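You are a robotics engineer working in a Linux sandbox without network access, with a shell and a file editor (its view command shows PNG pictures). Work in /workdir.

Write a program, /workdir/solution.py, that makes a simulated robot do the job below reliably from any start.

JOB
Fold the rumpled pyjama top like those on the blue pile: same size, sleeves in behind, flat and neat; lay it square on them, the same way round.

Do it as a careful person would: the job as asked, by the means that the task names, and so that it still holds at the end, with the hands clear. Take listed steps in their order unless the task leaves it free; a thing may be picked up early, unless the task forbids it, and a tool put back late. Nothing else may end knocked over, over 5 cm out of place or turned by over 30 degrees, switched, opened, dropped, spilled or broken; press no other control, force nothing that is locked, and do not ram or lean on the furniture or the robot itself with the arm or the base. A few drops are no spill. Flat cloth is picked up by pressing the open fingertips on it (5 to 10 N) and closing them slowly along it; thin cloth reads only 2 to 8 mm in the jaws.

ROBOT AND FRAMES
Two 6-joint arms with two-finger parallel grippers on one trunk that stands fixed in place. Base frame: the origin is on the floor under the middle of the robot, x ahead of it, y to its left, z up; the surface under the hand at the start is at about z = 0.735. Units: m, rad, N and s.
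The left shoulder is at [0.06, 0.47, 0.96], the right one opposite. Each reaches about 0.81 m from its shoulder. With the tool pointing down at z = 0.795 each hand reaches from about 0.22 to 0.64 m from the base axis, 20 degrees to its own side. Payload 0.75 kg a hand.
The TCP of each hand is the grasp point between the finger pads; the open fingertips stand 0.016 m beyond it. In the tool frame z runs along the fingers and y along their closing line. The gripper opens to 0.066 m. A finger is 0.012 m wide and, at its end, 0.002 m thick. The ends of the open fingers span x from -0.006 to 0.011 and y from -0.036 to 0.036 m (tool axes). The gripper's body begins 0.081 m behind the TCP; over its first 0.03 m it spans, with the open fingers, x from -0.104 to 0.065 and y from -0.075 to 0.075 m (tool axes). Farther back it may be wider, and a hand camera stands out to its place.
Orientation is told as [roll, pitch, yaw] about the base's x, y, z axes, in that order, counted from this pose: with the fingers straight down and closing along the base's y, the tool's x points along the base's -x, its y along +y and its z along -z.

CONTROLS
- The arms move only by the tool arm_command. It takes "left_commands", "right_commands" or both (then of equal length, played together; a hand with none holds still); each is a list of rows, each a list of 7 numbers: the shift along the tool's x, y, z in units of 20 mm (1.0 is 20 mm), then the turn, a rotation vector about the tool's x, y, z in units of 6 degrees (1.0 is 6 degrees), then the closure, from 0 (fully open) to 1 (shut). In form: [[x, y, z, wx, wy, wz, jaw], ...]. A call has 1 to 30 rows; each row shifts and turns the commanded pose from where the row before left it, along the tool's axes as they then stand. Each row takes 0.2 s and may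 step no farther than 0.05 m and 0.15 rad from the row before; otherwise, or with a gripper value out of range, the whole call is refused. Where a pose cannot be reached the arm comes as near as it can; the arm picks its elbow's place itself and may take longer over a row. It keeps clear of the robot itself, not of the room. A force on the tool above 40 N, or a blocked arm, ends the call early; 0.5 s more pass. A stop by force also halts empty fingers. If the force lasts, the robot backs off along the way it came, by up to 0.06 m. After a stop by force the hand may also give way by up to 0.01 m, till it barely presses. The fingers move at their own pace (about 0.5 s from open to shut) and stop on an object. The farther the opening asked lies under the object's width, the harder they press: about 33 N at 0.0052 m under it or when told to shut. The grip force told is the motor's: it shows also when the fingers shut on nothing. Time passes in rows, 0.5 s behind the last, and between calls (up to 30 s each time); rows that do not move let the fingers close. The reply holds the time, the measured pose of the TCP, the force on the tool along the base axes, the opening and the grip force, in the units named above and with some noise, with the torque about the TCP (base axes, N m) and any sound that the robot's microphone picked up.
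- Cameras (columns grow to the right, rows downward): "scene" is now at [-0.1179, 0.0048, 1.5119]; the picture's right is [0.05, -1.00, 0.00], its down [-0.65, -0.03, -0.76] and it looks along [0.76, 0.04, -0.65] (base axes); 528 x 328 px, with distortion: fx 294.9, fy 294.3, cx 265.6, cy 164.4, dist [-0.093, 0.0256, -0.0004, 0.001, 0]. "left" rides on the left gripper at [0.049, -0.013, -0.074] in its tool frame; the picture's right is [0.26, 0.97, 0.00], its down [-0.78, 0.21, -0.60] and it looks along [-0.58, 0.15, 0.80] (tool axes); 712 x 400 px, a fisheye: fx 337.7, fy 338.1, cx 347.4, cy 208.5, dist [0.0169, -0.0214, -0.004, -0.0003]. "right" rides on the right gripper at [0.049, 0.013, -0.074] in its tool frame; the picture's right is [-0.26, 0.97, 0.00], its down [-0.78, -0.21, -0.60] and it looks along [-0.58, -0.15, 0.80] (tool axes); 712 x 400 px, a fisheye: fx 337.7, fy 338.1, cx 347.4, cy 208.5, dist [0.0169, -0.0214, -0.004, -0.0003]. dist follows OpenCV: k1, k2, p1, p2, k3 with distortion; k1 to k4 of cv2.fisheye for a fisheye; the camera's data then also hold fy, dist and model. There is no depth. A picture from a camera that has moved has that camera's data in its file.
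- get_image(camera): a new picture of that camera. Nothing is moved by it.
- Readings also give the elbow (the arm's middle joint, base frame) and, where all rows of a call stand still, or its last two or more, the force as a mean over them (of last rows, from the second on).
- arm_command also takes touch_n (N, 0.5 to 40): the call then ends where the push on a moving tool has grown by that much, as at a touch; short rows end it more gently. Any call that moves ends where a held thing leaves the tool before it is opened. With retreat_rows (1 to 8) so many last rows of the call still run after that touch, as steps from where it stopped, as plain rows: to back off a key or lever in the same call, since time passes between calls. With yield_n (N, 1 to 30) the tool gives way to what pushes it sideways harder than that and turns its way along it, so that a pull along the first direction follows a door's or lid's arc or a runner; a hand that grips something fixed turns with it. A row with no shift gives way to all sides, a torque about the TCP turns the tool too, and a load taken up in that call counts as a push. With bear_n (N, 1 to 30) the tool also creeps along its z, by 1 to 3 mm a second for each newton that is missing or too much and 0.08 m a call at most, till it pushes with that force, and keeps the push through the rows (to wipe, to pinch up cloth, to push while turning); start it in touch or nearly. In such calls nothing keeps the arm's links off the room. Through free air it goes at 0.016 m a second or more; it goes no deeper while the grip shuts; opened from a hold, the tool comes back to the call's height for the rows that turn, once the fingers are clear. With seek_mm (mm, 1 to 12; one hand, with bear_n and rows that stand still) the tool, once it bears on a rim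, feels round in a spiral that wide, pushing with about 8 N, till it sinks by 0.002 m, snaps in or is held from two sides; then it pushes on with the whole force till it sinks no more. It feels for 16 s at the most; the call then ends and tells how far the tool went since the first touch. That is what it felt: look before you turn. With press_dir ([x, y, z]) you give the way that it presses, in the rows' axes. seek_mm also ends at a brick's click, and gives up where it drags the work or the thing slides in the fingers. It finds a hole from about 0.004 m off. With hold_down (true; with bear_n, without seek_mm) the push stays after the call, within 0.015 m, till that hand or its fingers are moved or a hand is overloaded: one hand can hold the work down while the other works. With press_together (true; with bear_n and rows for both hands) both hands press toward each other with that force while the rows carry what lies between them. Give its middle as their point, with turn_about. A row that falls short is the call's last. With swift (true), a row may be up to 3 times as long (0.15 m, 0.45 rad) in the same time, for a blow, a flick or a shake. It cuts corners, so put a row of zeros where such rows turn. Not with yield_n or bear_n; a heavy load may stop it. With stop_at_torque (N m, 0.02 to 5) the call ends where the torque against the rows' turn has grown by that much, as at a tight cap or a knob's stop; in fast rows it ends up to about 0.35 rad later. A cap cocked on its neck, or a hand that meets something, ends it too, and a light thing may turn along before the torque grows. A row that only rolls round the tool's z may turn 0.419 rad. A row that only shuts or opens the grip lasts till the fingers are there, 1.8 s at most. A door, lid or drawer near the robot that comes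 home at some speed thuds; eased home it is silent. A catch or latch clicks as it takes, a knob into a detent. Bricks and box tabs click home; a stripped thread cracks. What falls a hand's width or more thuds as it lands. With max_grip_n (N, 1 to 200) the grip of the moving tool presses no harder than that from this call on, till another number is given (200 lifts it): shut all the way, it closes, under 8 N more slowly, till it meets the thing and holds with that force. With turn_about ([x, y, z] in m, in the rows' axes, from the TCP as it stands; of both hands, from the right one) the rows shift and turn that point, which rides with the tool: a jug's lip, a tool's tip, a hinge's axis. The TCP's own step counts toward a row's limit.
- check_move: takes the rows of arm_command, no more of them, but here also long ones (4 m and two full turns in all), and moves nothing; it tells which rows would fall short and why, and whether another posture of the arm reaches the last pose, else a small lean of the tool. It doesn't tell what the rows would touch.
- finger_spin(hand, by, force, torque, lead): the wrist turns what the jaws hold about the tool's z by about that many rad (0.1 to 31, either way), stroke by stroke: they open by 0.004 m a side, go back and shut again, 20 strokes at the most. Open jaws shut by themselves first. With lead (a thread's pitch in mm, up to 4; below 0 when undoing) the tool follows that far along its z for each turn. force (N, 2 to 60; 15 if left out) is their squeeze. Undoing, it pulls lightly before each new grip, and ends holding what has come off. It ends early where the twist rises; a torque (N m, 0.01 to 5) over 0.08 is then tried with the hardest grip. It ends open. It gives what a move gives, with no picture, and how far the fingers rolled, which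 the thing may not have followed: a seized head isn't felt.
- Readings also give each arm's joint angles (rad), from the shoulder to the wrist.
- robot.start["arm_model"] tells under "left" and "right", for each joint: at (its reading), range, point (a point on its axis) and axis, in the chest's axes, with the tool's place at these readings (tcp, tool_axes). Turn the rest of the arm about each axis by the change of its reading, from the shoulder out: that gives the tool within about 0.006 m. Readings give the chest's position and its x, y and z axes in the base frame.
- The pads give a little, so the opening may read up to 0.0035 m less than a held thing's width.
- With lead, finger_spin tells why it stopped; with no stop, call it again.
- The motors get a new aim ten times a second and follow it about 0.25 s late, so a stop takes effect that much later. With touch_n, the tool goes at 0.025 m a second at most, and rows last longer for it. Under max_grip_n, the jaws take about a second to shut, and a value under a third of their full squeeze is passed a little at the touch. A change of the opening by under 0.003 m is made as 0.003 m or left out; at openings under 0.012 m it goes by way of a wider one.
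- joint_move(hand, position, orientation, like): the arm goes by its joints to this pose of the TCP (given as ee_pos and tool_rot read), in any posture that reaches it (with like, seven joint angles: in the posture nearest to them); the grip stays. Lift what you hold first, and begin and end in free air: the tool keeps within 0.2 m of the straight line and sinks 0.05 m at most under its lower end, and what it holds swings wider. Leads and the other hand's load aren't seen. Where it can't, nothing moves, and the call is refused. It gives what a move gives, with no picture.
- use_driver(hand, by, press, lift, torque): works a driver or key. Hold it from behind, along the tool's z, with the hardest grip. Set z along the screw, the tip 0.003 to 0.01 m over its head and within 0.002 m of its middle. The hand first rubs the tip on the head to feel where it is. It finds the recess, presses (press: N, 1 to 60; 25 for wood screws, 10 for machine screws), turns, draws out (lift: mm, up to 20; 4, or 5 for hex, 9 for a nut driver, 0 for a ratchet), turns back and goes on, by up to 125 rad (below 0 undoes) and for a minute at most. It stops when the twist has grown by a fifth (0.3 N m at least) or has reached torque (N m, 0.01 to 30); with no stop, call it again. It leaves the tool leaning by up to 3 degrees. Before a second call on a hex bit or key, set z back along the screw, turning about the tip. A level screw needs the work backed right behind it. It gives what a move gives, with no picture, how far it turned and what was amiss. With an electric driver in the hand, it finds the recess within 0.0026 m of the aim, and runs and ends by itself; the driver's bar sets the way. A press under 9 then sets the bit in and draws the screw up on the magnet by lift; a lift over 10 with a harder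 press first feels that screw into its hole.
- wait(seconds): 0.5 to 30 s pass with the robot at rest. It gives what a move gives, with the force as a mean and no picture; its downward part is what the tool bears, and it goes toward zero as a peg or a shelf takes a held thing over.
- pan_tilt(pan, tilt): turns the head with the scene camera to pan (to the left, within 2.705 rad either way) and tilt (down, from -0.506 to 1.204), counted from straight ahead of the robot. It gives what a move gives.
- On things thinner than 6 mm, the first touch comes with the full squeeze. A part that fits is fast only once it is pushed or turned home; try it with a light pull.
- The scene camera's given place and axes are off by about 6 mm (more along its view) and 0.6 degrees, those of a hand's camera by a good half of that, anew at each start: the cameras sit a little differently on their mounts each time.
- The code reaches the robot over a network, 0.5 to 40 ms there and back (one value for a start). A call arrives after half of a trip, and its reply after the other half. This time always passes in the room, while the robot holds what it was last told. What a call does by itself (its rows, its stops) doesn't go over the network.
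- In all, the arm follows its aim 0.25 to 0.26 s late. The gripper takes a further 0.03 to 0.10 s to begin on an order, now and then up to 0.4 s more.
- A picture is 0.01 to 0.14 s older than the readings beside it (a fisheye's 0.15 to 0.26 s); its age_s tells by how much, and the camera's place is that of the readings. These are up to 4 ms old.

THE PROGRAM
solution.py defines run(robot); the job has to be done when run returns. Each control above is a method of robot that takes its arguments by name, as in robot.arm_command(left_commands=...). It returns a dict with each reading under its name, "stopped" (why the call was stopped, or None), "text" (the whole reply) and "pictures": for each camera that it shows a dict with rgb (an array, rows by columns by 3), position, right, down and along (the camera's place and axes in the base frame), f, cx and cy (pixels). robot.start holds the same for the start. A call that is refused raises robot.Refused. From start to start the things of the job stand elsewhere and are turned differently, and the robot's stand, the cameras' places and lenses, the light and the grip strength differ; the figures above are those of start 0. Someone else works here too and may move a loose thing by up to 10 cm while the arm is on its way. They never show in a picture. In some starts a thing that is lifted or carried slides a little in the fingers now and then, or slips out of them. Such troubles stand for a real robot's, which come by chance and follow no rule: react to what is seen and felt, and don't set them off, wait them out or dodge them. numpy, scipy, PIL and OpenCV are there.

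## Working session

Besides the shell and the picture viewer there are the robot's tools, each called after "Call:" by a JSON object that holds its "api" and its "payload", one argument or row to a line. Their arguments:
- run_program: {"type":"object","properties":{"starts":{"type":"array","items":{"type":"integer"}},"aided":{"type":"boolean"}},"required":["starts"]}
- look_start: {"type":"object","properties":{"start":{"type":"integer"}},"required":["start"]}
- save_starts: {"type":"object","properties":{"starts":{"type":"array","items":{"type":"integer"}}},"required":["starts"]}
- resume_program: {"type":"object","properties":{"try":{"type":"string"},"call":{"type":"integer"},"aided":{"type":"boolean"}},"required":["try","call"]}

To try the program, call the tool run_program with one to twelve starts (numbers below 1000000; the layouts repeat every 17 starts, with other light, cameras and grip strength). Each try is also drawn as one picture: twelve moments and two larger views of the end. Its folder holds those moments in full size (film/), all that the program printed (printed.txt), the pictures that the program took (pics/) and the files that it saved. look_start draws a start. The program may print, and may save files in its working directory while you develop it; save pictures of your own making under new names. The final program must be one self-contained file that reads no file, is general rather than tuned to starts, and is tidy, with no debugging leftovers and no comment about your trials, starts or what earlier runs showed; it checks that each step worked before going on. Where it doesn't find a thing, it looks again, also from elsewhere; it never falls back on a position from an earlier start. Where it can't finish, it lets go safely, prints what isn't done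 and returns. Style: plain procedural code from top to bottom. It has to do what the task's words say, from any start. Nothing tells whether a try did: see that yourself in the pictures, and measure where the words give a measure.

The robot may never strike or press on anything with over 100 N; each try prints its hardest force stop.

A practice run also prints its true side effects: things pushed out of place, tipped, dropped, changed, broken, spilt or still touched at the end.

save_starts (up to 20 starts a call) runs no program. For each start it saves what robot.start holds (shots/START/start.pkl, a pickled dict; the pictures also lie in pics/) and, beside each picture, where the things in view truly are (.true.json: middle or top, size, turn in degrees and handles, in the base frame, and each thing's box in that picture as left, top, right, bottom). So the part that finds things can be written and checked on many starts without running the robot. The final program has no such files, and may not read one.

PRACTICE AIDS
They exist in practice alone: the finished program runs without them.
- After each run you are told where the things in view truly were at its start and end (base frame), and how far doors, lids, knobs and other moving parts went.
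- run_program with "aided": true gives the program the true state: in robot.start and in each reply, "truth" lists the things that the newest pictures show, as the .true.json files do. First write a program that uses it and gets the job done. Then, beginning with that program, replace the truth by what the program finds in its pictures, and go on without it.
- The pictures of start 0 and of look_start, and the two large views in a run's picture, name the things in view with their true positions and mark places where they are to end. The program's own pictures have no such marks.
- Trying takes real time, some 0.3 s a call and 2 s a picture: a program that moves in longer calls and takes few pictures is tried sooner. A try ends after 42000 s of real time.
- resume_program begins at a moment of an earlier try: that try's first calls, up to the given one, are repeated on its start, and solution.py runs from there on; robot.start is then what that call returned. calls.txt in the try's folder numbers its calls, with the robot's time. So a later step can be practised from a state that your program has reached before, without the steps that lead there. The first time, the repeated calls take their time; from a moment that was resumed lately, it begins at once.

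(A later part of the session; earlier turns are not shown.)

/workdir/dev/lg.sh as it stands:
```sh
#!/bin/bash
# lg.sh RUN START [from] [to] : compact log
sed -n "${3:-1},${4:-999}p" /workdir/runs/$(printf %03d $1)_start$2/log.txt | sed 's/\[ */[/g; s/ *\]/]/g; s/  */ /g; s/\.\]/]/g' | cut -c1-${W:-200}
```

```bash
cd /workdir/dev; cat p3_air.py p4_pinch.py
```

```text
# ---------------------------------------------------------------- shaking out the heap

def hang_pose(hand, z):
    return np.array([0.42, SIDE[hand] * 0.1, z]), tilted(1.4)


def ready_pose(hand, z):
    return np.array([0.38, SIDE[hand] * 0.16, z]), tilted(1.1), 0.0


def pick_heap():
    """Take a shallow hold in the middle of whatever lies there; the hand that has it, or None."""
    for height in (0.045, 0.025, 0.012):
        mask = survey(TABLE_Z + height / 2)["mask"]
        if mask.sum() * CELL ** 2 < 0.008:
            continue
        depth = ndimage.distance_transform_edt(mask)
        spot = MAP_XY[np.unravel_index(depth.argmax(), depth.shape)]
        hand = "left" if np.linalg.norm(spot - SHOULDER["left"][:2]) < 0.7 or spot[1] > 0 else "right"
        point = at(spot, TABLE_Z + height - 0.008)
        angles = within_reach(hand, point + 0.05 * UP, tilted(0.0))[1]
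        follow({hand: (point + 0.13 * UP, angles)}, {hand: (point + 0.03 * UP, angles)}, {hand: (point, angles)})
        set_jaws([hand], 0.35, 0.7, 1.0)
        if holding(hand):
            follow({hand: (point + 0.15 * UP, angles)},
                   {hand: hang_pose(hand, 1.4), OTHER[hand]: ready_pose(OTHER[hand], 1.12)})
            if holding(hand):
                return hand
        follow({hand: (place(hand) + 0.12 * UP, angles_of(hand), 0.0)})
    return None


def lowest_in_scene(holder):
    """The scene camera's place and its line of sight to the lower end of what hangs from the hand."""
    turn_head(0.0, 0.52)
    pic = picture("scene")
    drop, aside = np.meshgrid(np.arange(0, 0.66, 0.002), np.arange(-0.14, 0.14, 0.002), indexing="ij")
    grid = measured(holder)[0] + np.dstack([np.full(drop.shape, 0.02), aside, -drop])
    labels, _ = ndimage.label(ndimage.binary_closing(sample(pic, cloth_pixels(pic), grid) > 0.5, iterations=4))
    upper = labels[20:80]
    if not upper.any():
        return None
    cloth = labels == np.bincount(upper[upper > 0]).argmax()
    last = np.flatnonzero(cloth.any(axis=1))[-1]
    return pic["position"], at(grid[last - 3:last + 1][cloth[last - 3:last + 1]].mean(axis=0), grid[last, 0, 2])


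def lowest_from_hand(hand, eye, tip, span):
    """Cross the scene camera's line from the eye to the tip with the hand camera's line to the lowest cloth."""
    pic = picture(hand)
    ahead = unit((tip - pic["position"]) * [1, 1, 0])
    rise, aside = np.meshgrid(np.arange(-span, span, 0.001), np.arange(-span, span, 0.001), indexing="ij")
    grid = tip + rise[..., None] * UP + aside[..., None] * np.cross(UP, ahead)
    blue = ndimage.binary_opening(hues(pic)[0] - state["cast"][hand][0] > 0.42, np.ones((5, 5)))
    labels, _ = ndimage.label(sample(pic, blue, grid) > 0.5)
    cloth = np.isin(labels, labels[-1]) & (labels > 0)
    if cloth.sum() < 100:
        return None
    first = np.argmax(cloth.any(axis=1))
    sight = at(grid[first:first + 12][cloth[first:first + 12]].mean(axis=0), grid[first, 0, 2]) - pic["position"]
    share = np.linalg.solve(np.column_stack([sight[:2], (eye - tip)[:2]]), (eye - pic["position"])[:2])[0]
    return pic["position"] + share * sight


def take_lowest(holder):
    """With the free hand, take the lowest tip of what hangs from the holder; the length between them, or None."""
    hand, angles = OTHER[holder], tilted(1.25)
    for depth in (0.026, 0.034, 0.042):
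        line = lowest_in_scene(holder) if holding(holder) else None
        if line is None:
            return None
        eye, tip = line
        for back, rise, span in ((0.15, 0.02, 0.1), (0.055, -0.008, 0.035)):
            point = at(tip[:2] - back * direction(arm_heading(hand, tip)), max(tip[2], 0.84) + rise)
            follow({hand: (point, angles, 0.0)}, rest=1)
            found = lowest_from_hand(hand, eye, tip, span)
            if found is not None:
                tip = found
        grip = tip + depth * UP + 0.004 * measured(hand)[1][:, 2]
        aim = grip + (place(hand) - measured(hand)[0]) * [1, 1, 0]
        follow({hand: (aim - (depth + 0.016) * UP, angles)}, {hand: (aim, angles)}, step=0.03)
        settle({hand: grip})
        set_jaws([hand], 1.0)
        if holding(hand):
            return np.linalg.norm(measured(hand)[0] - measured(holder)[0])
        follow({hand: (grip - 0.05 * UP, angles, 0.0)}, {hand: ready_pose(hand, grip[2] - 0.03)}, rest=2)
    return None


def abreast(x, y, z, gap, tilt):
    """Both hands side by side, gap apart."""
    return {hand: (np.array([x, y + SIDE[hand] * gap / 2, z]), tilted(tilt)) for hand in HANDS}


def hand_over(giver, length):
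    """Let go with one hand, so that the cloth swings down clear of the other and then hangs from it."""
    taker = OTHER[giver]
    follow(abreast(0.43, 0.0, 1.3, 0.85 * length, 1.3))
    set_jaws([giver], 0.0)
    follow({giver: (place(giver) + [-0.04, SIDE[giver] * 0.08, 0.0], angles_of(giver))},
           {giver: ready_pose(giver, 1.08), taker: hang_pose(taker, 1.51)}, rest=2)
    return taker


def sleeve_hand():
    """Which hand has a sleeve, if the top hangs flat between that sleeve and the opposite corner of the hem."""
    turn_head(0.0, 0.52)
    pic = picture("scene")
    held = {hand: measured(hand)[0] for hand in HANDS}
    middle = (held["left"] + held["right"]) / 2
    drop, y = MAP_XY[..., 0] - 0.3, MAP_XY[..., 1]
    plane = np.dstack([np.full(y.shape, middle[0] + 0.02), y, middle[2] - drop])
    mask = ndimage.binary_fill_holes(sample(pic, cloth_pixels(pic), plane) > 0.5)
    fit = fit_top(largest(mask & (drop < 0.38) & (y < held["left"][1]) & (y > held["right"][1])))
    if fit["score"] < 0.3:
        return None
    return "left" if fit["nape"][1] > middle[1] else "right"


def let_go(ahead=-0.02):
    set_jaws(HANDS, 0.3)
    follow({hand: (place(hand) + [ahead, 0.0, 0.1], angles_of(hand)) for hand in HANDS})


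def lay_diagonally(sleeve, gap):
    """Draw the stretched top onto the table toward the robot, the sleeve ending nearest to it."""
    right, left = state["lane"]
    right -= 0.04 * (sleeve == "left")
    hem_y = np.clip((right + left) / 2 - SIDE[sleeve] * 0.22, right + 0.02, left - 0.025)
    hem = np.array([state["edge"] + 0.15, hem_y])
    back = direction(SIDE[sleeve] * 0.35)
    ends = {OTHER[sleeve]: hem, sleeve: hem + gap * SIDE[sleeve] * direction(heading(back) + np.pi / 2)}
    legs = [{hand: (at(end + way * back, TABLE_Z + height), tilted(tilt)) for hand, end in ends.items()}
            for way, height, tilt in ((0.33, 0.35, 1.1), (0.05, 0.075, 0.6), (0.0, 0.045, 0.4))]
    last = legs[-1][sleeve][0]
    last[1] = np.clip(last[1], right - 0.02, left + 0.06)
    follow(*legs)
    let_go()


def spread_heap():
    """Hang the top from its lowest tips in turn till it is held across its diagonal, and lay it down so."""
    holder = pick_heap()
    length = take_lowest(holder) if holder else None
    for _ in range(4):
        if length is None:
            break
        if length > 0.44:
            follow(abreast(0.5, -0.04, 1.22, length + 0.015, 1.2), rest=2)
            sleeve = sleeve_hand()
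            if sleeve and all(holding(hand) for hand in HANDS):
                lay_diagonally(sleeve, length + 0.015)
                return
        holder = hand_over(holder, length)
        length = take_lowest(holder)
    put_down()


def put_down():
    """Lower whatever the hands hold onto the free part of the table and let go."""
    holders = [hand for hand in HANDS if holding(hand)]
    if holders:
        poses = abreast(state["edge"] + 0.17, np.mean(state["lane"]), TABLE_Z + 0.1, 0.3 * (len(holders) - 1), 0.5)
        follow({hand: poses[hand] if hand in holders else parked(hand) for hand in HANDS})
        set_jaws(holders, 0.0)
        follow({hand: (place(hand) + 0.12 * UP, angles_of(hand)) for hand in holders})


# ---------------------------------------------------------------- pinching cloth off the table

WIGGLE = 0.0012         # a row that only shuts the grip would wait for the fingers
MOST_TWIST = 2.7
FINGERTIP = np.array([0.0025, 0.0, 0.016])      # between the ends of the fingers, in the tool's axes


def tip_pose(hand, spot, height, yaw, lean):
    """The pose that puts the fingertips at this height over the spot, leaning more than asked if it has to."""
    tips, lean = at(spot, TABLE_Z + height), np.array(lean, float)
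    point = tips + FINGERTIP[2] * UP
    while (unit(lean) @ direction(arm_heading(hand, tips)) > 0.65 and np.linalg.norm(lean) < 0.75 + 2 * height
           and posture(hand, point, *leaning(hand, tips, yaw, lean)[:2])[0] > WRIST_REACH):
        lean += 0.02 * unit(lean)
    angles = within_reach(hand, point, leaning(hand, tips, yaw, lean))[1]
    angles[2] = np.clip(angles[2], -MOST_TWIST, MOST_TWIST)
    return tips - tool_axes(hand, tips, angles) @ FINGERTIP, angles


def plan_grip(hand, spot, closing, leeway=0.0, facing=None):
    """The most upright grip with level fingertips that closes along a heading, its yaw near `facing`; or None."""
    point, radial = at(spot, TABLE_Z + 0.035), arm_heading(hand, spot)
    facing = radial if facing is None else facing
    grips = []
    for miss in np.linspace(-leeway, leeway, 11):
        yaw = facing + wrap(2 * (closing + np.pi / 2 - facing)) / 2 + miss
        for pitch in np.arange(0.0, 0.75, 0.02) * np.sign(np.cos(yaw - radial)):
            lean = pitch * direction(yaw)
            if posture(hand, point, *leaning(hand, point, yaw, lean)[:2])[0] < WRIST_REACH - 0.008:
                grips.append({"spot": np.array(spot), "yaw": yaw, "lean": lean, "out": direction(closing + miss),
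                              "cost": pitch ** 2 + miss ** 2})
                break
    return min(grips, key=lambda grip: grip["cost"], default=None)


def plan_edge_grip(hand, inner, out, opening, leeway=0.0, facing=None):
    """A grip with one fingertip on the inner spot and the other beyond the cloth's edge, toward the heading `out`."""
    grip = plan_grip(hand, inner + opening / 2 * direction(out), out, leeway, facing)
    return grip and dict(grip, spot=inner + opening / 2 * grip["out"], inner=inner)


def grip_pose(hand, grip, height, shift=0.0):
    return tip_pose(hand, grip["spot"] + shift, height, grip["yaw"], grip["lean"])


def find_again(pic, view, spot, expected=(0.0, 0.0), span=35):
    """How far from its place in the view a picture shows the cloth around a spot (within span mm of the expected)."""
    light = hues(pic)[2]
    lit = ndimage.binary_erosion(light > 0.28 * np.percentile(light, 90), iterations=1 if pic["camera"] == "scene" else 4)
    wide = np.stack(np.meshgrid(*[np.arange(-85 - span, 86 + span) * 0.001] * 2, indexing="ij"), axis=-1)
    near = wide[span:-span, span:-span]
    points = np.dstack([spot + expected + near, np.full(near.shape[:2], view["z"])])
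    blue = sample(pic, blueness(pic), points)
    usable = (sample(pic, lit, points) > 0.9) & (points[..., 0] > state["edge"] + 0.01)
    usable &= lookup(ndimage.binary_dilation(view["hidden"], iterations=8), points[..., :2]) < 0.5
    seen = usable * ((blue > 0.6) * 1.0 - (blue < 0.25)) * np.exp(-(near ** 2).sum(axis=-1) / 0.08 ** 2)
    known = np.clip(lookup(depth_in(view["mask"]), spot + wide) / 0.004, -1, 1)
    shifts = wide[85:-85, 85:-85]
    score = cv2.matchTemplate(known.astype(np.float32), seen.astype(np.float32), cv2.TM_CCORR)
    score -= 300 * ((shifts / (0.001 * span)) ** 2).sum(axis=-1)
    best = np.unravel_index(score.argmax(), score.shape)
    return expected - shifts[best] if score[best] > 0.75 * np.abs(seen).sum() else None


def pinch(grips, view, opening):
    """Press the open fingertips on the cloth and close them slowly."""
    jaw = closure(opening)
    follow({hand: (*grip_pose(hand, grip, 0.13), jaw) for hand, grip in grips.items()},
           {hand: grip_pose(hand, grip, 0.045) for hand, grip in grips.items()}, rest=1)
    for hand, grip in grips.items():
        grip["offset"] = find_again(picture(hand), view, grip["spot"])
        if grip["offset"] is None:
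            return False
        add_sighting(view["pic"], at(grip["spot"], view["z"]), at(grip["spot"] + grip["offset"], view["z"]))
        grip["spot"] = grip["spot"] + grip["offset"]
    short = {hand: place(hand) - measured(hand)[0] for hand in grips}
    poses = {hand: grip_pose(hand, grip, view["z"] - TABLE_Z + 0.014) for hand, grip in grips.items()}
    follow({hand: (point + short[hand], angles) for hand, (point, angles) in poses.items()}, step=0.02)
    settle({hand: at(point, measured(hand)[0][2]) for hand, (point, _) in poses.items()}, 0.004)
    widths = [opening] * 6 + list(np.arange(opening - 0.008, 0.012, -0.008)) + [0.0]
    paths = {hand: [(place(hand) + WIGGLE * measured(hand)[1][:, 0] * (row > 4 and (len(widths) - row) % 2 == 0),
                     angles_of(hand), closure(width)) for row, width in enumerate(widths)] for hand in grips}
    down = unit(sum(-measured(hand)[1][2] for hand in grips))
    play(paths, bear_n=7.0, press_dir=[float(v) for v in down])
    for hand, grip in grips.items():
        state["aim"][hand] = (at(place(hand), measured(hand)[0][2] - 0.008), angles_of(hand))
        grip["spot"] = (measured(hand)[0] + measured(hand)[1] @ FINGERTIP)[:2]
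    return all(holding(hand) for hand in grips)


def back_off(hands):
    """Open the fingers and rise clear of the cloth."""
    set_jaws(hands, 0.3)
    follow({hand: (place(hand) + 0.12 * UP, angles_of(hand)) for hand in hands})


def wipe_off(ways):
    """Loosen the grip and move on, so that the held ends slip out and are wiped flat; then rise."""
    set_jaws(ways, closure(0.014))
    follow({hand: (place(hand) + at(0.04 * way, 0.0), angles_of(hand)) for hand, way in ways.items()}, step=0.014)
    note_view(ways)
    follow({hand: (place(hand) + 0.1 * UP, angles_of(hand)) for hand in ways})
```

```bash
cd /workdir/dev; cat p5_fold.py p6_pile.py p8_begin.py x9.py x4.py xr.py xc.py xt.py hooks.py two.py rl.sh
```

```text
# ---------------------------------------------------------------- folding

HALF_FOLD = 0.012 - PILE_SIZE[0]        # counted from the nape toward the collar
HEM_INSET, SHOULDER_INSET = 0.018, 0.042
SIDE_INSET = 0.022
LINE_OPENING, EDGE_OPENING = 0.04, 0.05


def hands_for(collar_spot, hem_spot):
    """The hand for the collar's end and the hand for the hem's end."""
    return HANDS if collar_spot[1] > hem_spot[1] else HANDS[::-1]


def line_grips(fit, shoulder, hem, hem_closing=None):
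    """Grips at both ends of a fold line, and the hand at the hem."""
    across = fit["angle"] + np.pi / 2
    collar_hand, hem_hand = hands_for(shoulder, hem)
    return {collar_hand: plan_grip(collar_hand, shoulder, across, 1.5),
            hem_hand: plan_grip(hem_hand, hem, across if hem_closing is None else hem_closing, 1.5)}, hem_hand


def fold_line_grips(view, fit, side):
    shoulder = on_top(fit, (side * FOLD_LINE, -SHOULDER_INSET))
    if fit["shows"]["hem", side] > 0.6:
        across = min(edge_at(view["mask"], fit, side, 0.03 - LENGTH), BODY + 0.005) - BODY + FOLD_LINE
        return line_grips(fit, shoulder, on_top(fit, (side * across, HEM_INSET - LENGTH)))
    corner = on_top(fit, (side * BODY, -LENGTH))
    tip, inner = tip_of(view["mask"] & (np.linalg.norm(MAP_XY - corner, axis=-1) < 0.09), unit(corner - fit["nape"]), 0.05)
    return line_grips(fit, shoulder, tip + 0.032 * unit(inner - tip), heading(inner - tip))


def crosswise_hold(grips, hem_hand):
    """A function for the poses that stretch a pinched line across the free part of the table."""
    gap = np.linalg.norm(grips["left"]["spot"] - grips["right"]["spot"]) + 0.016
    right, left = state["lane"]
    hem_y = min(left - 0.028, 0.145) if hem_hand == "left" else np.clip(left - gap - 0.075, right + 0.02, -0.21)
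    ys = {hem_hand: hem_y, OTHER[hem_hand]: hem_y - SIDE[hem_hand] * gap}
    course = heading(grips["left"]["spot"] - grips["right"]["spot"]) - np.pi / 2
    yaws = {hand: np.pi / 2 * np.sign(np.sin(grip["yaw"] - course)) for hand, grip in grips.items()}

    def hold(way, height, pitch):
        return {hand: tip_pose(hand, (state["edge"] + way, ys[hand]), height, yaws[hand], (pitch, 0.0)) for hand in HANDS}
    return hold


def turn_over(view, fit, side):
    """Lift the top by one fold line and draw it onto the table: it lies turned over, with that side folded onto it."""
    grips, hem_hand = fold_line_grips(view, fit, side)
    if None in grips.values():
        return False
    if not pinch(grips, view, LINE_OPENING):
        back_off(HANDS)
        return True
    hold = crosswise_hold(grips, hem_hand)
    follow({hand: grip_pose(hand, grip, 0.1) for hand, grip in grips.items()}, hold(0.27, 0.46, 0.9), rest=2)
    if not all(holding(hand) for hand in HANDS):
        put_down()
        return True
    note_view()
    follow(hold(0.42, 0.37, 1.1), hold(0.33, 0.25, 0.9), hold(0.09, 0.045, 0.45), hold(0.04, 0.018, 0.35))
    let_go()
    return True


def inside_corner(mask, start, end, aside, from_end, from_side):
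    """The spot that lies so far within the cloth's outline toward the headings `end` and `aside`."""
    spot = start + (way_out(mask, start, aside) - from_side) * direction(aside)
    return spot + (way_out(mask, spot, end) - from_end) * direction(end)


def fold_side(view, fit, side):
    """Fold the open side over the back, by its sleeve and its corner of the hem."""
    mask, out = view["mask"], fit["angle"] + side * np.pi / 2
    outward = direction(out)
    hem = inside_corner(mask, on_top(fit, (side * 0.1, 0.03 - LENGTH)), fit["angle"] + np.pi, out, HEM_INSET, V['hem'])
    sleeve = on_top(fit, (side * 0.18, -0.104))
    sleeve += (way_out(mask, sleeve, out) - V['sleeve']) * outward
    sleeve_hand, hem_hand = hands_for(fit["nape"], hem)
    grips = {sleeve_hand: plan_edge_grip(sleeve_hand, sleeve, out - side * 0.25, EDGE_OPENING, 0.6),
             hem_hand: plan_edge_grip(hem_hand, hem, out, EDGE_OPENING, 0.6)}
    if None in grips.values():
        return False
    radius = {sleeve_hand: way_out(mask, sleeve, out + np.pi) - PILE_SIZE[1] - 0.002,
              hem_hand: way_out(mask, hem, out + np.pi) - PILE_SIZE[1] + 0.008}
    note('radius', radius)
    if not pinch(grips, view, EDGE_OPENING):
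        back_off(HANDS)
        return True

    def over(share, rise, height, lean):
        return {hand: tip_pose(hand, grip["spot"] - share * (2 * radius[hand] + 0.02) * outward, rise * (radius[hand] + 0.025) + height,
                               grip["yaw"], (1 - lean) * grip["lean"] + 0.5 * lean * outward) for hand, grip in grips.items()}
    follow(over(0.05, 0.45, 0.035, 0.0), over(0.45, 0.7, 0.03, 0.4), over(0.8, 0.3, 0.025, 0.9), over(1.0, 0.0, 0.018, 1.0), step=0.025)
    settle({hand: point for hand, (point, _) in over(1.0, 0.0, 0.018, 1.0).items()})
    note_view(HANDS)
    let_go()
    return True


def fold_hem_over(view, fit):
    """Lift the hem by its corners, which draws the collar within reach, and lay it on the shoulders."""
    mask, along, end = view["mask"], direction(fit["angle"]), fit["angle"] + np.pi
    middle, grips, depths = on_top(fit, (0.0, 0.04 - LENGTH)), {}, {"left": 0.038, "right": 0.029}
    for hand, slant, from_side in (("left", 0.0, SIDE_INSET), ("right", 0.78, 0.036)):
        inner = inside_corner(mask, middle, end, end - SIDE[hand] * np.pi / 2, depths[hand], from_side)
        grips[hand] = plan_edge_grip(hand, inner, end + slant, EDGE_OPENING, 0.5)
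    if None in grips.values():
        return False
    if not pinch(grips, view, EDGE_OPENING):
        back_off(HANDS)
        return True

    def hold(spots, way, height, share):
        poses = {}
        for hand, grip in grips.items():
            spot = spots[hand] + way * along
            yaw = grip["yaw"] - 2 * share * wrap(heading(grip["out"]) - end)
            poses[hand] = tip_pose(hand, spot, height, yaw, (1 - share) * grip["lean"] + 0.2 * share * direction(arm_heading(hand, spot)))
        return poses
    starts = {hand: grip["inner"] + grip["offset"] for hand, grip in grips.items()}
    follow(hold(starts, -0.02, 0.1, 0.2), hold(starts, -0.02, 0.225, 0.4), hold(starts, 0.11, 0.14, 0.6), step=0.035, rest=1)
    drawn = find_again(dict(view["pic"], rgb=picture("scene")["rgb"]), view, fit["nape"] - 0.02 * along, -0.1 * along, 70)
    if drawn is None:
        drawn = -0.1 * along
    hem_middle = in_top(fit, middle + (way_out(mask, middle, end - np.pi / 2) - way_out(mask, middle, end + np.pi / 2)) / 2 * direction(end - np.pi / 2))[0]
    offset = np.mean([grip["offset"] for grip in grips.values()], axis=0)
    goals = {hand: on_top(fit, (in_top(fit, grip["inner"])[0] - hem_middle + 0.006 * SIDE[hand], -0.002 - depths[hand])) + drawn + offset
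             for hand, grip in grips.items()}
    note('drawn', drawn, goals)
    follow(hold(goals, -0.045, 0.09, 0.9), hold(goals, 0.0, 0.045, 1.0), hold(goals, 0.008, 0.024, 1.0), step=0.03)
    settle({hand: point for hand, (point, _) in hold(goals, 0.008, 0.024, 1.0).items()})
    note_view(HANDS)
    wipe_off({"left": along, "right": direction(fit["angle"] - 0.5)})
    return True


# ---------------------------------------------------------------- onto the pile

def find_packet(mask, near_angle):
    """The rectangle around the folded top: its middle, its heading, its size and how well the top fills it."""
    cloth = MAP_XY[mask]
    boxes = []
    for angle in near_angle + np.radians(np.arange(-25, 26)):
        ends = np.percentile(np.stack(box_coordinates(0.0, angle, cloth)), [1, 99], axis=1)
        size = (ends[1] - ends[0]) / 0.98
        middle = ends.mean(axis=0) @ np.stack([direction(angle), direction(angle + np.pi / 2)])
        boxes.append({"centre": middle, "angle": angle, "size": size, "fill": len(cloth) * CELL ** 2 / size.prod()})
    return max(boxes, key=lambda box: box["fill"])


def print_centre(pic, near, z):
    """The middle of the pale print near a spot, on a top that lies at height z; None if it doesn't show."""
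    grid = np.stack(np.meshgrid(*[np.arange(-70, 71) * 0.001] * 2, indexing="ij"), axis=-1)
    points = np.dstack([near + grid, np.full(grid.shape[:2], z)])
    blue, light = sample(pic, blueness(pic), points), sample(pic, hues(pic)[2], points)
    if (blue > 0.7).mean() < 0.2:
        return None
    pale = (blue > 0.12) & (blue < 0.6) & (light > 1.15 * np.median(light[blue > 0.7]))
    pale &= ndimage.binary_closing(blue > 0.7, iterations=12)
    if pale.sum() < 300:
        return None
    corners = cv2.minAreaRect(np.argwhere(largest(ndimage.binary_closing(pale, iterations=4))).astype(np.float32))
    return near + (np.array(corners[0]) - 70) * 0.001


def slide(hand, spot, top, goal, turn):
    """Press the open fingertips on the middle of a flat thing and move it over the table with them."""
    goal, turn = goal + 0.012 * unit(goal - spot), turn + 0.1 * np.tanh(turn / 0.1)       # the hand and the thing lag behind
    yaw = (arm_heading(hand, spot) + arm_heading(hand, goal) - turn) / 2

    def pose(share, height):
        return (*tip_pose(hand, spot + share * (goal - spot), top - TABLE_Z + height, yaw + share * turn, (0.0, 0.0)), 0.0)
    follow({hand: pose(0.0, 0.1)}, {hand: pose(0.0, 0.012)})
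    count = int(max(np.linalg.norm(goal - spot) / 0.02, abs(turn) / 0.09)) + 1
    play({hand: [pose(share, 0.012) for share in np.append(np.zeros(5), np.linspace(0, 1, count + 1))]}, bear_n=8.0)
    note_view([hand])
    aim_as_measured(hand)
    follow({hand: (place(hand) + 0.1 * UP, angles_of(hand))})


def lay_on_pile(view, packet):
    """Lift the folded top by both corners of its open end and lay it on the pile, its front up."""
    mask, end, grips = view["mask"], packet["angle"], {}
    middle = packet["centre"] + 0.06 * direction(end)
    for hand in HANDS:
        inner = inside_corner(mask, middle, end, end - SIDE[hand] * np.pi / 2, V['depth'], SIDE_INSET)
        grips[hand] = plan_edge_grip(hand, inner, end, V['open'], 0.3, SIDE[hand] * np.pi / 2)
    if None in grips.values():
        return False
    if not pinch(grips, view, V['open']):
        back_off(HANDS)
        return True
    note_view(HANDS)
    pile = state["pile"]
    ahead, turn = direction(pile["angle"]), wrap(pile["angle"] - end - np.pi)
    held = {hand: box_coordinates(packet["centre"], end, grip["inner"]) for hand, grip in grips.items()}
    hanging = packet["size"][0] / 2 + np.mean([along for along, _ in held.values()])

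    def over_pile(way, height):
        poses = {}
        for hand, grip in grips.items():
            along, across = held[hand]
            spot = pile["centre"] + grip["offset"] + (along + way) * ahead - (across - 0.003 * SIDE[hand]) * direction(pile["angle"] + np.pi / 2)
            poses[hand] = tip_pose(hand, spot, PILE_TOP - TABLE_Z + height, grip["yaw"] + turn, 0.05 * direction(arm_heading(hand, spot)))
        return poses
    follow(*[{hand: grip_pose(hand, grip, height, -way * direction(end)) for hand, grip in grips.items()}
             for way, height in ((0.02, 0.08), (0.08, hanging + 0.1))], step=0.035)
    follow(over_pile(0.01 - hanging, hanging + 0.06), step=0.03, rest=2)
    note_view(HANDS)
    follow(over_pile(0.01 - hanging, hanging + 0.005), over_pile(-0.125, 0.145), over_pile(-0.03, 0.05), over_pile(0.0, 0.02), step=0.025)
    settle({hand: point for hand, (point, _) in over_pile(0.0, 0.02).items()})
    note_view(HANDS)
    wipe_off({hand: ahead for hand in HANDS})
    return True


def begin(robot):
    state.clear()
    state.update(robot=robot, reading=robot.start, cast={}, aim={}, jaw={hand: 0.0 for hand in HANDS},
                 mount=np.zeros(6), sightings=[])
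    for hand in HANDS:
        aim_as_measured(hand)
    for camera, pic in robot.start["pictures"].items():
        learn_table_colour(dict(pic, camera=camera))
V = dict(hem=0.038, sleeve=0.032, depth=0.04, open=0.056)
def run(robot):
    resume(robot, '021_start10')
    view = survey()
    fit = fit_top(view['mask'], (1, -1), -np.pi / 2); tell(fit); widths(view, fit)
    fold_hem_over(view, fit)
    view = survey(TABLE_Z + 0.008)
    packet = find_packet(view['mask'], fit['angle'])
    home = dict(state['pile'])
    slide('right', packet['centre'], TABLE_Z + 0.01, np.array([state['edge'] + 0.165, -0.135]), wrap(np.pi - packet['angle']))
    follow({'right': parked('right')})
    goal = np.array([state['edge'] + 0.13, 0.1])
    slide('left', home['centre'], PILE_TOP, goal, -home['angle'])
    state['pile'] = dict(centre=goal, angle=0.0)
    view = survey(TABLE_Z + 0.008)
    packet = find_packet(view['mask'], np.pi)
    lay_on_pile(view, packet)
    follow({h: parked(h) for h in HANDS}); picture('scene')
    slide('left', state['pile']['centre'], PILE_TOP + 0.01, home['centre'], home['angle'] - state['pile']['angle'])
    follow({h: parked(h) for h in HANDS}); picture('scene')


TRACE = ['pick_heap', 'lowest_from_hand', 'take_lowest', 'sleeve_hand', 'hand_offset', 'pinch', 'turn_over', 'fold_side', 'fold_in_half', 'find_packet', 'print_centre', 'carry_to_pile']
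def note_view(hands=()):
    picture('scene')
    for h in hands: picture(h)
def tell(fit):
    note('fit', f"{fit['score']:.2f}", fit['nape'], round(np.degrees(fit['angle'])), fit['scale'], {f'{k[0][:3]}{k[1]}': round(float(v), 1) for k, v in sorted(fit['shows'].items())}, 'lane', np.array(state['lane']), 'mount', state['mount'])
def rest_of_job():
    turned = 0
    for _ in range(6):
        view = survey()
        fit = fit_top(view['mask']); tell(fit)
        side, quality = best_side(fit)
        up = face_up(view, fit)
        note('side', side, quality, 'up', up)
        if quality < 0.4:
            note('bad fit'); return
        if turned and not up and fit['shows']['hem', side] > 0.7:
            break
        if not turn_over(view, fit, side): return
        turned += 1
    else:
        return
    if not fold_side(view, fit, side): return
    view = survey()
    fit = fit_top(view['mask'], STRIP_SHAPE, fit['angle']); tell(fit)
    if not fold_in_half(view, fit): return
    view = survey()
    sight_pile(view)
    view = survey(TABLE_Z + 0.008)
    packet = find_packet(view['mask'], fit['angle'])
    carry_to_pile(view, packet)
    survey()
def run(robot):
    begin(robot)
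    spread_heap()
    rest_of_job()


def resume(robot, src=None, jaws=(0.0, 0.0)):
    state.clear()
    try:
        state.update(_pickle.load(open(f'/workdir/runs/{src}/state.pkl', 'rb')))
    except Exception as e:
        print('no state', e)
        state.update(cast={}, edge=0.25)
    state.update(robot=robot, reading=robot.start, aim={}, jaw=dict(zip(HANDS, jaws)))
    state.pop('head', None)
    for hand in HANDS:
        aim_as_measured(hand)
    if not state['cast']:
        for c in ('scene',) + HANDS: learn_table_colour(picture(c))
def corners():
    table_picture()
    return np.array(state['truth']['own_corners'])[:, :2]
def away(hands=HANDS):
    follow({h: (place(h) + 0.1 * UP, angles_of(h)) for h in hands}, {h: (np.array([0.36, SIDE[h] * 0.36, 1.02]), tilted(0.2), 0.0) for h in hands})
def carry(goals, height):
    """fingertips to the spots at that height, keeping the tool's yaw"""
    leg = {}
    for h, spot in goals.items():
        closing = heading(tool_axes(h, *state['aim'][h])[:, 1])
        ang = pinch_angles(h, spot, closing, angles_of(h)[2])
        if ang is None: ang = angles_of(h)
        leg[h] = (over(h, spot, ang, height), ang)
    return leg


TRACE = ['pick_heap', 'lowest_from_hand', 'take_lowest', 'sleeve_hand', 'find_again', 'pinch', 'find_packet', 'print_centre']
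def note_view(hands=()):
    picture('scene')
    for h in hands: picture(h)
def tell(fit):
    note('fit', f"{fit['score']:.2f}", fit['nape'], round(np.degrees(fit['angle'])), fit['scale'], {f'{k[0][:3]}{k[1]}': round(float(v), 1) for k, v in sorted(fit['shows'].items())}, 'lane', np.array(state['lane']), 'mount', state['mount'])
import os as _os
def ticket(variants):
    for k in range(100):
        try:
            _os.mkdir(f'/tmp/tickets/{k}'); break
        except FileExistsError: pass
        except Exception as e:
            print('ticket', e); k = 0; break
    print('variant', k, variants[k % len(variants)])
    return variants[k % len(variants)]
def widths(view, fit):
    note('widths', np.array([way_out(view['mask'], on_top(fit, (0, b)), fit['angle'] + np.pi / 2) + way_out(view['mask'], on_top(fit, (0, b)), fit['angle'] - np.pi / 2) for b in (-0.05, -0.13, -0.21, -0.3, -0.39)]))
def can(hand, pose):
    p0, a0 = place(hand), tool_axes(hand, *state['aim'][hand])
    a1 = tool_axes(hand, *pose)
    row = [float(v) for v in (*(a0.T @ (pose[0] - p0) / 0.02), *(Rotation.from_matrix(a0.T @ a1).as_rotvec() / np.radians(6)), 0.0)]
    return state['robot'].check_move(**{hand + '_commands': [row]})['text']


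# ======== dev hooks
import time as _time, pickle as _pickle
_LOG = open('log.txt', 'w')
_T0 = _time.time()
np.set_printoptions(precision=3, suppress=True, linewidth=220)
def note(*a):
    print(f"{state['reading']['t']:6.1f} {_time.time()-_T0:5.0f}", *a, file=_LOG, flush=True)
def _short(v):
    if isinstance(v, np.ndarray): return str(v) if v.size < 10 else f'<{v.shape}>'
    if isinstance(v, dict): return '<pic>' if 'rgb' in v else '{' + ', '.join(f'{k}:{_short(x)}' for k, x in v.items()) + '}'
    if isinstance(v, (list, tuple)): return '(' + ', '.join(_short(x) for x in v[:8]) + ')'
    if isinstance(v, (float, np.floating)): return f'{v:.3f}'
    return str(v)
def _trace(name):
    f = globals()[name]
    def g(*a, **k):
        r = f(*a, **k)
        note('<', name, _short(a)[:150], '->', _short(r)[:400])
        return r
    globals()[name] = g
class _Spy:
    def __init__(self, robot): self.robot, self.start, self.Refused, self.n = robot, robot.start, robot.Refused, 0
    def __getattr__(self, name):
        def call(**k):
            r = getattr(self.robot, name)(**k); self.n += 1
            if name == 'get_image':
                T = [t for t in r.get('truth', []) if 'rumpled py' in t['name']]
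                if T: state['truth'] = T[0]
                P = [t for t in r.get('truth', []) if t['name'].startswith('folded py')]
                if P: state['true_pile'] = P
                import glob, os
                last = sorted(glob.glob('pics/*' + k['camera'] + '.png'))[-1:]
                note(f'  #{self.n} pic', [os.path.basename(x)[:-4] for x in last], *([T[0].get('own_corners'), T[0].get('neck'), T[0].get('lies_open')] if T else []), *(['pile'] + [(*t['centre'], t['yaw'] + 90) for t in P] if k['camera'] == 'scene' else []))
            elif name == 'arm_command':
                s = ''
                for h in HANDS:
                    if h + '_commands' in k:
                        p = np.array(r[h + '_ee_pos'])
                        s += f" {h[0]}{p} e{np.round((p - state['aim'][h][0]) * 1000)} F{np.round(r[h + '_contact_force'])} w{r[h + '_width'] * 1000:.1f} q4={r[h + '_joint angles'][4]:.1f}"
                extra = [l for l in r['text'].split('\n') if not l.startswith(('left_', 'right_', 'chest', 'head', 't:', 'left joints', 'right joints', 'stops so'))]
                state['reading'] = r
                note(f'  #{self.n}', len(next(v for q, v in k.items() if 'commands' in q)), s, *(['!!'] + extra if extra else []))
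            return r
        return call
_run = run
def run(robot):
    for n in TRACE: _trace(n)
    try:
        _run(_Spy(robot))
    except Exception:
        import traceback
        note(traceback.format_exc()); print('EXC', traceback.format_exc().splitlines()[-1][:150])
    finally:
        _pickle.dump({k: v for k, v in state.items() if k != 'robot'}, open('state.pkl', 'wb'))
# two.py RUN:START:n,n,n RUN:START:n,n ... : like look.py over several runs
exec(open('/workdir/dev/tst.py').read())
Z = int(os.environ.get('Z', 400)); C = eval(os.environ.get('C', '(0.42,-0.03)')); half = int(os.environ.get('H', 105)); ims = []
for arg in sys.argv[1:]:
    r, s, ns = arg.split(':'); run = f'/workdir/runs/{int(r):03d}_start{s}'
    for n in ns.split(','):
        f = glob.glob(f'{run}/pics/{int(n):03d}_*.png')[0] if n != 'L' else sorted(glob.glob(f'{run}/pics/*scene.png'), key=lambda x: int(os.path.basename(x).split('_')[0]))[-1]
        k = os.path.basename(f)[:-4]
        p = load(f); im = np.clip(p['rgb'] * min(2.2, 205 / np.percentile(p['rgb'], 85)), 0, 255).astype(np.uint8)
        if 'scene' in k:
            hv = int(half * 0.62); c = project(p, np.array([*C, 0.76])); x0, y0 = int(np.clip(c[0] - half, 0, 528 - 2 * half)), int(np.clip(c[1] - hv, 0, 328 - 2 * hv))
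            sc = Z / (2 * half); im = cv2.resize(im[y0:y0 + 2 * hv, x0:x0 + 2 * half], None, fx=sc, fy=sc, interpolation=cv2.INTER_CUBIC)
        else: im = cv2.resize(np.ascontiguousarray(im[::-1, ::-1][:, 33:679]), (Z, int(Z * 0.62)), interpolation=cv2.INTER_AREA)
        cv2.putText(im, f'{r}/{s} {k}', (3, 14), 0, 0.45, (255, 0, 0)); ims.append(im)
sheet(ims, int(os.environ.get('COLS', 4)))
#!/bin/bash
# rl.sh RUN START [from] [to]: compact log without hand pictures
W=400 ./lg.sh $1 $2 $3 $4 | grep -v -E "pic \['[0-9]+_(left|right)|radius|grips" | sed -E 's/q4=[-.0-9]*//g; s/< pinch.*->/pinch/; s/< find_again.*->/off/; s/ F\[[^]]*\]//g; s/^ *([0-9.]+) [0-9]+/\1/; s/np.float64//g; s/\. / /g; s/\x27//g' | grep -v -E "l\[0.2[2-4][0-9]* 0.[45][09].*r\[0.2" | cut -c1-${W:-190}
```

```bash
cd /workdir/dev; ls ../runs/026_start10/pics | tr '\n' ' '; echo; Z=480 COLS=4 C="(0.40,0.0)" H=120 python3 two.py 26:10:123,138,140,141,145,146,149,150,151,154,159,164,171 ; ./rl.sh 26 10 | tail -70
```

```text
102_scene.json 102_scene.png 104_left.json 104_left.png 105_right.json 105_right.png 110_scene.json 110_scene.png 113_scene.json 113_scene.png 114_left.json 114_left.png 115_right.json 115_right.png 118_scene.json 118_scene.png 119_left.json 119_left.png 120_right.json 120_right.png 123_scene.json 123_scene.png 127_scene.json 127_scene.png 128_right.json 128_right.png 134_scene.json 134_scene.png 135_left.json 135_left.png 138_scene.json 138_scene.png 140_left.json 140_left.png 141_right.json 141_right.png 144_scene.json 144_scene.png 145_left.json 145_left.png 146_right.json 146_right.png 149_scene.json 149_scene.png 150_left.json 150_left.png 151_right.json 151_right.png 154_scene.json 154_scene.png 155_left.json 155_left.png 156_right.json 156_right.png 159_scene.json 159_scene.png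 160_left.json 160_left.png 161_right.json 161_right.png 164_scene.json 164_scene.png 167_scene.json 167_scene.png 168_left.json 168_left.png 171_scene.json 171_scene.png 
(1188, 1920, 3)
128.0 #3 pic [102_scene] [[0.332, 0.173, 0.741], [0.417, 0.16, 0.753], [0.358, -0.145, 0.756], [0.433, -0.17, 0.741]] [0.374, -0.254, 0.737] 0.53 pile (0.478, 0.344, 0.766, 31.0) (0.484, 0.3
128.0 pile {score: np.float32(1.1220398), centre: array([0.468, 0.332]), angle: (0.4974188368183836)}
128.0 fit 0.97 [0.381 -0.25] -91 [0.998 0.997] {hem-1: 1.0, hem1: 1.0, nec-1: 1.0, nec1: 1.0, sho-1: 1.0, sho1: 1.0, sid-1: 1.0, sid1: 1.0} lane [-0.272 0.194] mount [-0.005 -0.009 -0.004 0.
128.0 widths [0.184 0.186 0.188 0.19 0.184]
133.0 #4 19 l[0.468 0.154 0.806] e[9 1 10] w51.2  r[0.314 0.149 0.799] e[7 -3 4] w51.4 
133.0 off [0 0.011]
133.0 off [-0.008 -0.008]
134.2 #7 2 l[0.46 0.165 0.769] e[10 2 11] w51.2  r[0.303 0.143 0.766] e[10 -5 3] w51.4 
136.9 #8 11 l[0.456 0.163 0.754] e[6 -0 -4] w7.6  r[0.309 0.148 0.751] e[16 -0 -11] w5.9 
136.9 pinch True
140.3 #9 14 l[0.456 0.037 0.886] e[1 7 -5] w3.0  r[0.324 0.021 0.876] e[5 3 -14] w3.4 
140.3 #10 pic [110_scene] [[0.349, 0.043, 0.849], [0.408, 0.017, 0.882], [0.347, -0.027, 0.755], [0.425, -0.052, 0.741]] [0.369, -0.138, 0.737] 0.3 pile (0.478, 0.344, 0.766, 31.0) (0.484, 0
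140.3 off [-0.004 0.114]
140.3 drawn [-0.004 0.114] {left: array([0.45 , -0.096]), right: array([0.312, -0.103])}
142.8 #11 9 l[0.45 -0.088 0.765] e[3 9 -9] w3.0  r[0.324 -0.112 0.783] e[13 3 9] w3.3 
143.5 #12 1 l[0.448 -0.097 0.772] e[4 9 -10] w3.0  r[0.313 -0.116 0.774] e[15 2 8] w3.3 
143.5 #13 pic [113_scene] [[0.334, -0.115, 0.747], [0.402, -0.118, 0.768], [0.346, -0.04, 0.755], [0.425, -0.069, 0.74]] [0.361, -0.148, 0.737] 0.28 pile (0.478, 0.344, 0.766, 31.0)
149.9 #16 1 l[0.448 -0.097 0.772] e[4 9 -9] w13.9  r[0.312 -0.116 0.772] e[14 2 7] w14.3 
151.1 #17 3 l[0.446 -0.136 0.772] e[3 10 -10] w14.0  r[0.288 -0.153 0.759] e[9 0 -6] w14.4 
151.1 #18 pic [118_scene] [[0.312, -0.143, 0.75], [0.396, -0.147, 0.746], [0.332, -0.057, 0.756], [0.412, -0.081, 0.74]] [0.352, -0.164, 0.737] 0.28 pile
152.2 #21 3 l[0.444 -0.136 0.838] e[-0 10 -44] w14.0  r[0.286 -0.156 0.854] e[7 -3 -12] w14.3 
155.8 #23 pic [123_scene] [[0.31, -0.153, 0.747], [0.396, -0.147, 0.746], [0.332, -0.056, 0.756], [0.412, -0.081, 0.74]] [0.352, -0.164, 0.737] 0.28 pile (0.478, 0.344, 0.766, 31.0) (0.484, 
155.8 pile {score: np.float32(1.1246985), centre: array([0.468, 0.332]), angle: (0.4974188368183836)}
155.8 < find_packet (<(380, 581)>, -1.590) -> {centre:[0.368 -0.06], angle:-1.590, size:[0.207 0.203], fill:0.975}
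160.2 #24 17 r[0.379 -0.054 0.78] e[12 4 7] w66.0 
165.7 #25 25 r[0.434 -0.13 0.758] e[12 15 -15] w65.7 
165.7 #26 pic [127_scene] [[0.328, -0.056, 0.747], [0.335, -0.139, 0.746], [0.427, -0.077, 0.742], [0.399, -0.155, 0.739]] [0.317, -0.097, 0.737] 0.28 pile (0.478, 0.344, 0.766, 31.0) (0.484
166.9 #28 3 r[0.429 -0.143 0.827] e[-6 -13 -32] w66.0 
169.4 #29 10 r[0.237 -0.499 1.027] e[-3 1 -3] w66.0 
171.7 #30 9 l[0.471 0.333 0.811] e[1 1 6] w63.9 
176.3 #31 20 l[0.384 0.094 0.786] e[8 7 -19] w65.3 
176.3 #32 pic [134_scene] [[0.328, -0.059, 0.747], [0.331, -0.144, 0.746], [0.425, -0.085, 0.753], [0.395, -0.163, 0.74]] [0.316, -0.1, 0.737] 0.28 pile (0.4, 0.106, 0.763, 2.0) (0.411, 0.11
177.4 #34 3 l[0.376 0.094 0.853] e[-8 0 -33] w66.0 
180.2 #36 pic [138_scene] [[0.328, -0.059, 0.747], [0.331, -0.144, 0.746], [0.425, -0.085, 0.753], [0.395, -0.163, 0.74]] [0.316, -0.1, 0.737] 0.28 pile
180.2 pile {score: np.float32(1.0654691), centre: array([0.384, 0.108]), angle: (0.0)}
180.2 < find_packet (<(380, 581)>, 3.142) -> {centre:[0.426 -0.111], angle:3.072, size:[0.222 0.192], fill:0.979}
184.6 #37 17 l[0.331 -0.03 0.786] e[-7 -2 -10] w56.0  r[0.333 -0.189 0.794] e[2 -8 -2] w56.0 
184.6 off [-0.003 0.01]
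184.6 off [0.002 -0.008]
185.7 #40 2 l[0.332 -0.018 0.766] e[-10 -2 -16] w56.0  r[0.333 -0.189 0.772] e[1 -9 -3] w56.0 
189.2 #41 12 l[0.336 -0.022 0.757] e[-7 -6 -26] w3.1  r[0.335 -0.188 0.757] e[3 -8 -18] w8.5 
189.2 pinch True
189.2 #42 pic [144_scene] [[0.319, -0.052, 0.747], [0.32, -0.146, 0.756], [0.408, -0.085, 0.754], [0.376, -0.163, 0.74]] [0.305, -0.102, 0.737] 0.26 pile (0.393, 0.106, 0.766, 0.0) (0.404, 0
191.6 #45 9 l[0.403 -0.029 0.99] e[-9 -7 -33] w2.9  r[0.412 -0.2 1.016] e[-3 -7 -9] w7.1 
194.3 #46 11 l[0.279 0.191 1.021] e[-2 -8 -6] w2.9  r[0.288 0.017 1.021] e[6 -3 -5] w7.1 
194.3 #47 pic [149_scene] [[0.26, 0.164, 1.004], [0.277, 0.062, 1.024], [0.276, 0.109, 0.912], [0.298, 0.043, 0.948]] [0.273, 0.017, 0.955] 0.13 pile (0.393, 0.106, 0.766, 0.0) (0.404, 0.11,
197.8 #50 14 l[0.433 0.194 0.812] e[-12 -4 -1] w2.9  r[0.443 0.007 0.808] e[-2 -12 -4] w7.3 
198.6 #51 1 l[0.447 0.199 0.812] e[-10 -4 -2] w2.9  r[0.449 0.017 0.809] e[2 -14 -8] w7.2 
198.6 #52 pic [154_scene] [[0.434, 0.172, 0.8], [0.436, 0.062, 0.814], [0.367, 0.112, 0.798], [0.4, 0.045, 0.797]] [0.408, 0.02, 0.815] 0.24 pile (0.393, 0.106, 0.766, 0.0) (0.404, 0.11, 0.7
204.2 #55 1 l[0.448 0.199 0.811] e[-9 -4 -2] w13.9  r[0.449 0.018 0.808] e[2 -13 -8] w14.2 
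205.3 #56 3 l[0.487 0.198 0.811] e[-10 -5 -2] w13.9  r[0.487 0.017 0.808] e[0 -14 -8] w14.3 
205.3 #57 pic [159_scene] [[0.477, 0.168, 0.8], [0.475, 0.067, 0.81], [0.394, 0.117, 0.79], [0.429, 0.05, 0.791]] [0.434, 0.024, 0.811] 0.26 pile (0.393, 0.106, 0.766, 0.0) (0.404, 0.11, 0.7
206.5 #60 3 l[0.489 0.198 0.89] e[-8 -5 -24] w13.9  r[0.49 0.018 0.877] e[3 -13 -39] w14.2 
210.0 #62 pic [164_scene] [[0.492, 0.179, 0.795], [0.514, 0.074, 0.785], [0.394, 0.118, 0.789], [0.428, 0.05, 0.791]] [0.433, 0.022, 0.808] 0.28 pile
213.1 #63 13 l[0.381 0.097 0.82] e[-5 -9 5] w65.8 
217.4 #64 19 l[0.473 0.319 0.8] e[-2 -24 -15] w66.0 
217.4 #65 pic [167_scene] [[0.589, 0.423, 0.743], [0.617, 0.275, 0.783], [0.494, 0.316, 0.782], [0.534, 0.252, 0.79]] [0.536, 0.232, 0.804] 0.3 pile (0.49, 0.295, 0.766, 5.0) (0.503, 0.303, 
218.6 #67 3 l[0.466 0.332 0.875] e[-7 14 -25] w65.8 
220.6 #69 pic [171_scene] [[0.589, 0.423, 0.743], [0.617, 0.275, 0.783], [0.494, 0.316, 0.782], [0.532, 0.255, 0.79]] [0.534, 0.234, 0.801] 0.3 pile (0.49, 0.295, 0.766, 5.0) (0.503, 0.303, 
```

View /workdir/dev/pics/a.png

```text
The path /workdir/dev/pics/a.png does not exist. Please provide a valid path.
```

```bash
cd /workdir/dev; grep -n "a.png" tst.py; ls -la /workdir/pics | tail -3
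```

```text
-rw-r--r-- 1 agent agent 1891394 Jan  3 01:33 all0.png
-rw-r--r-- 1 agent agent 1769524 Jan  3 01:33 all1.png
-rw-r--r-- 1 agent agent 1092821 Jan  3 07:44 b.png
```

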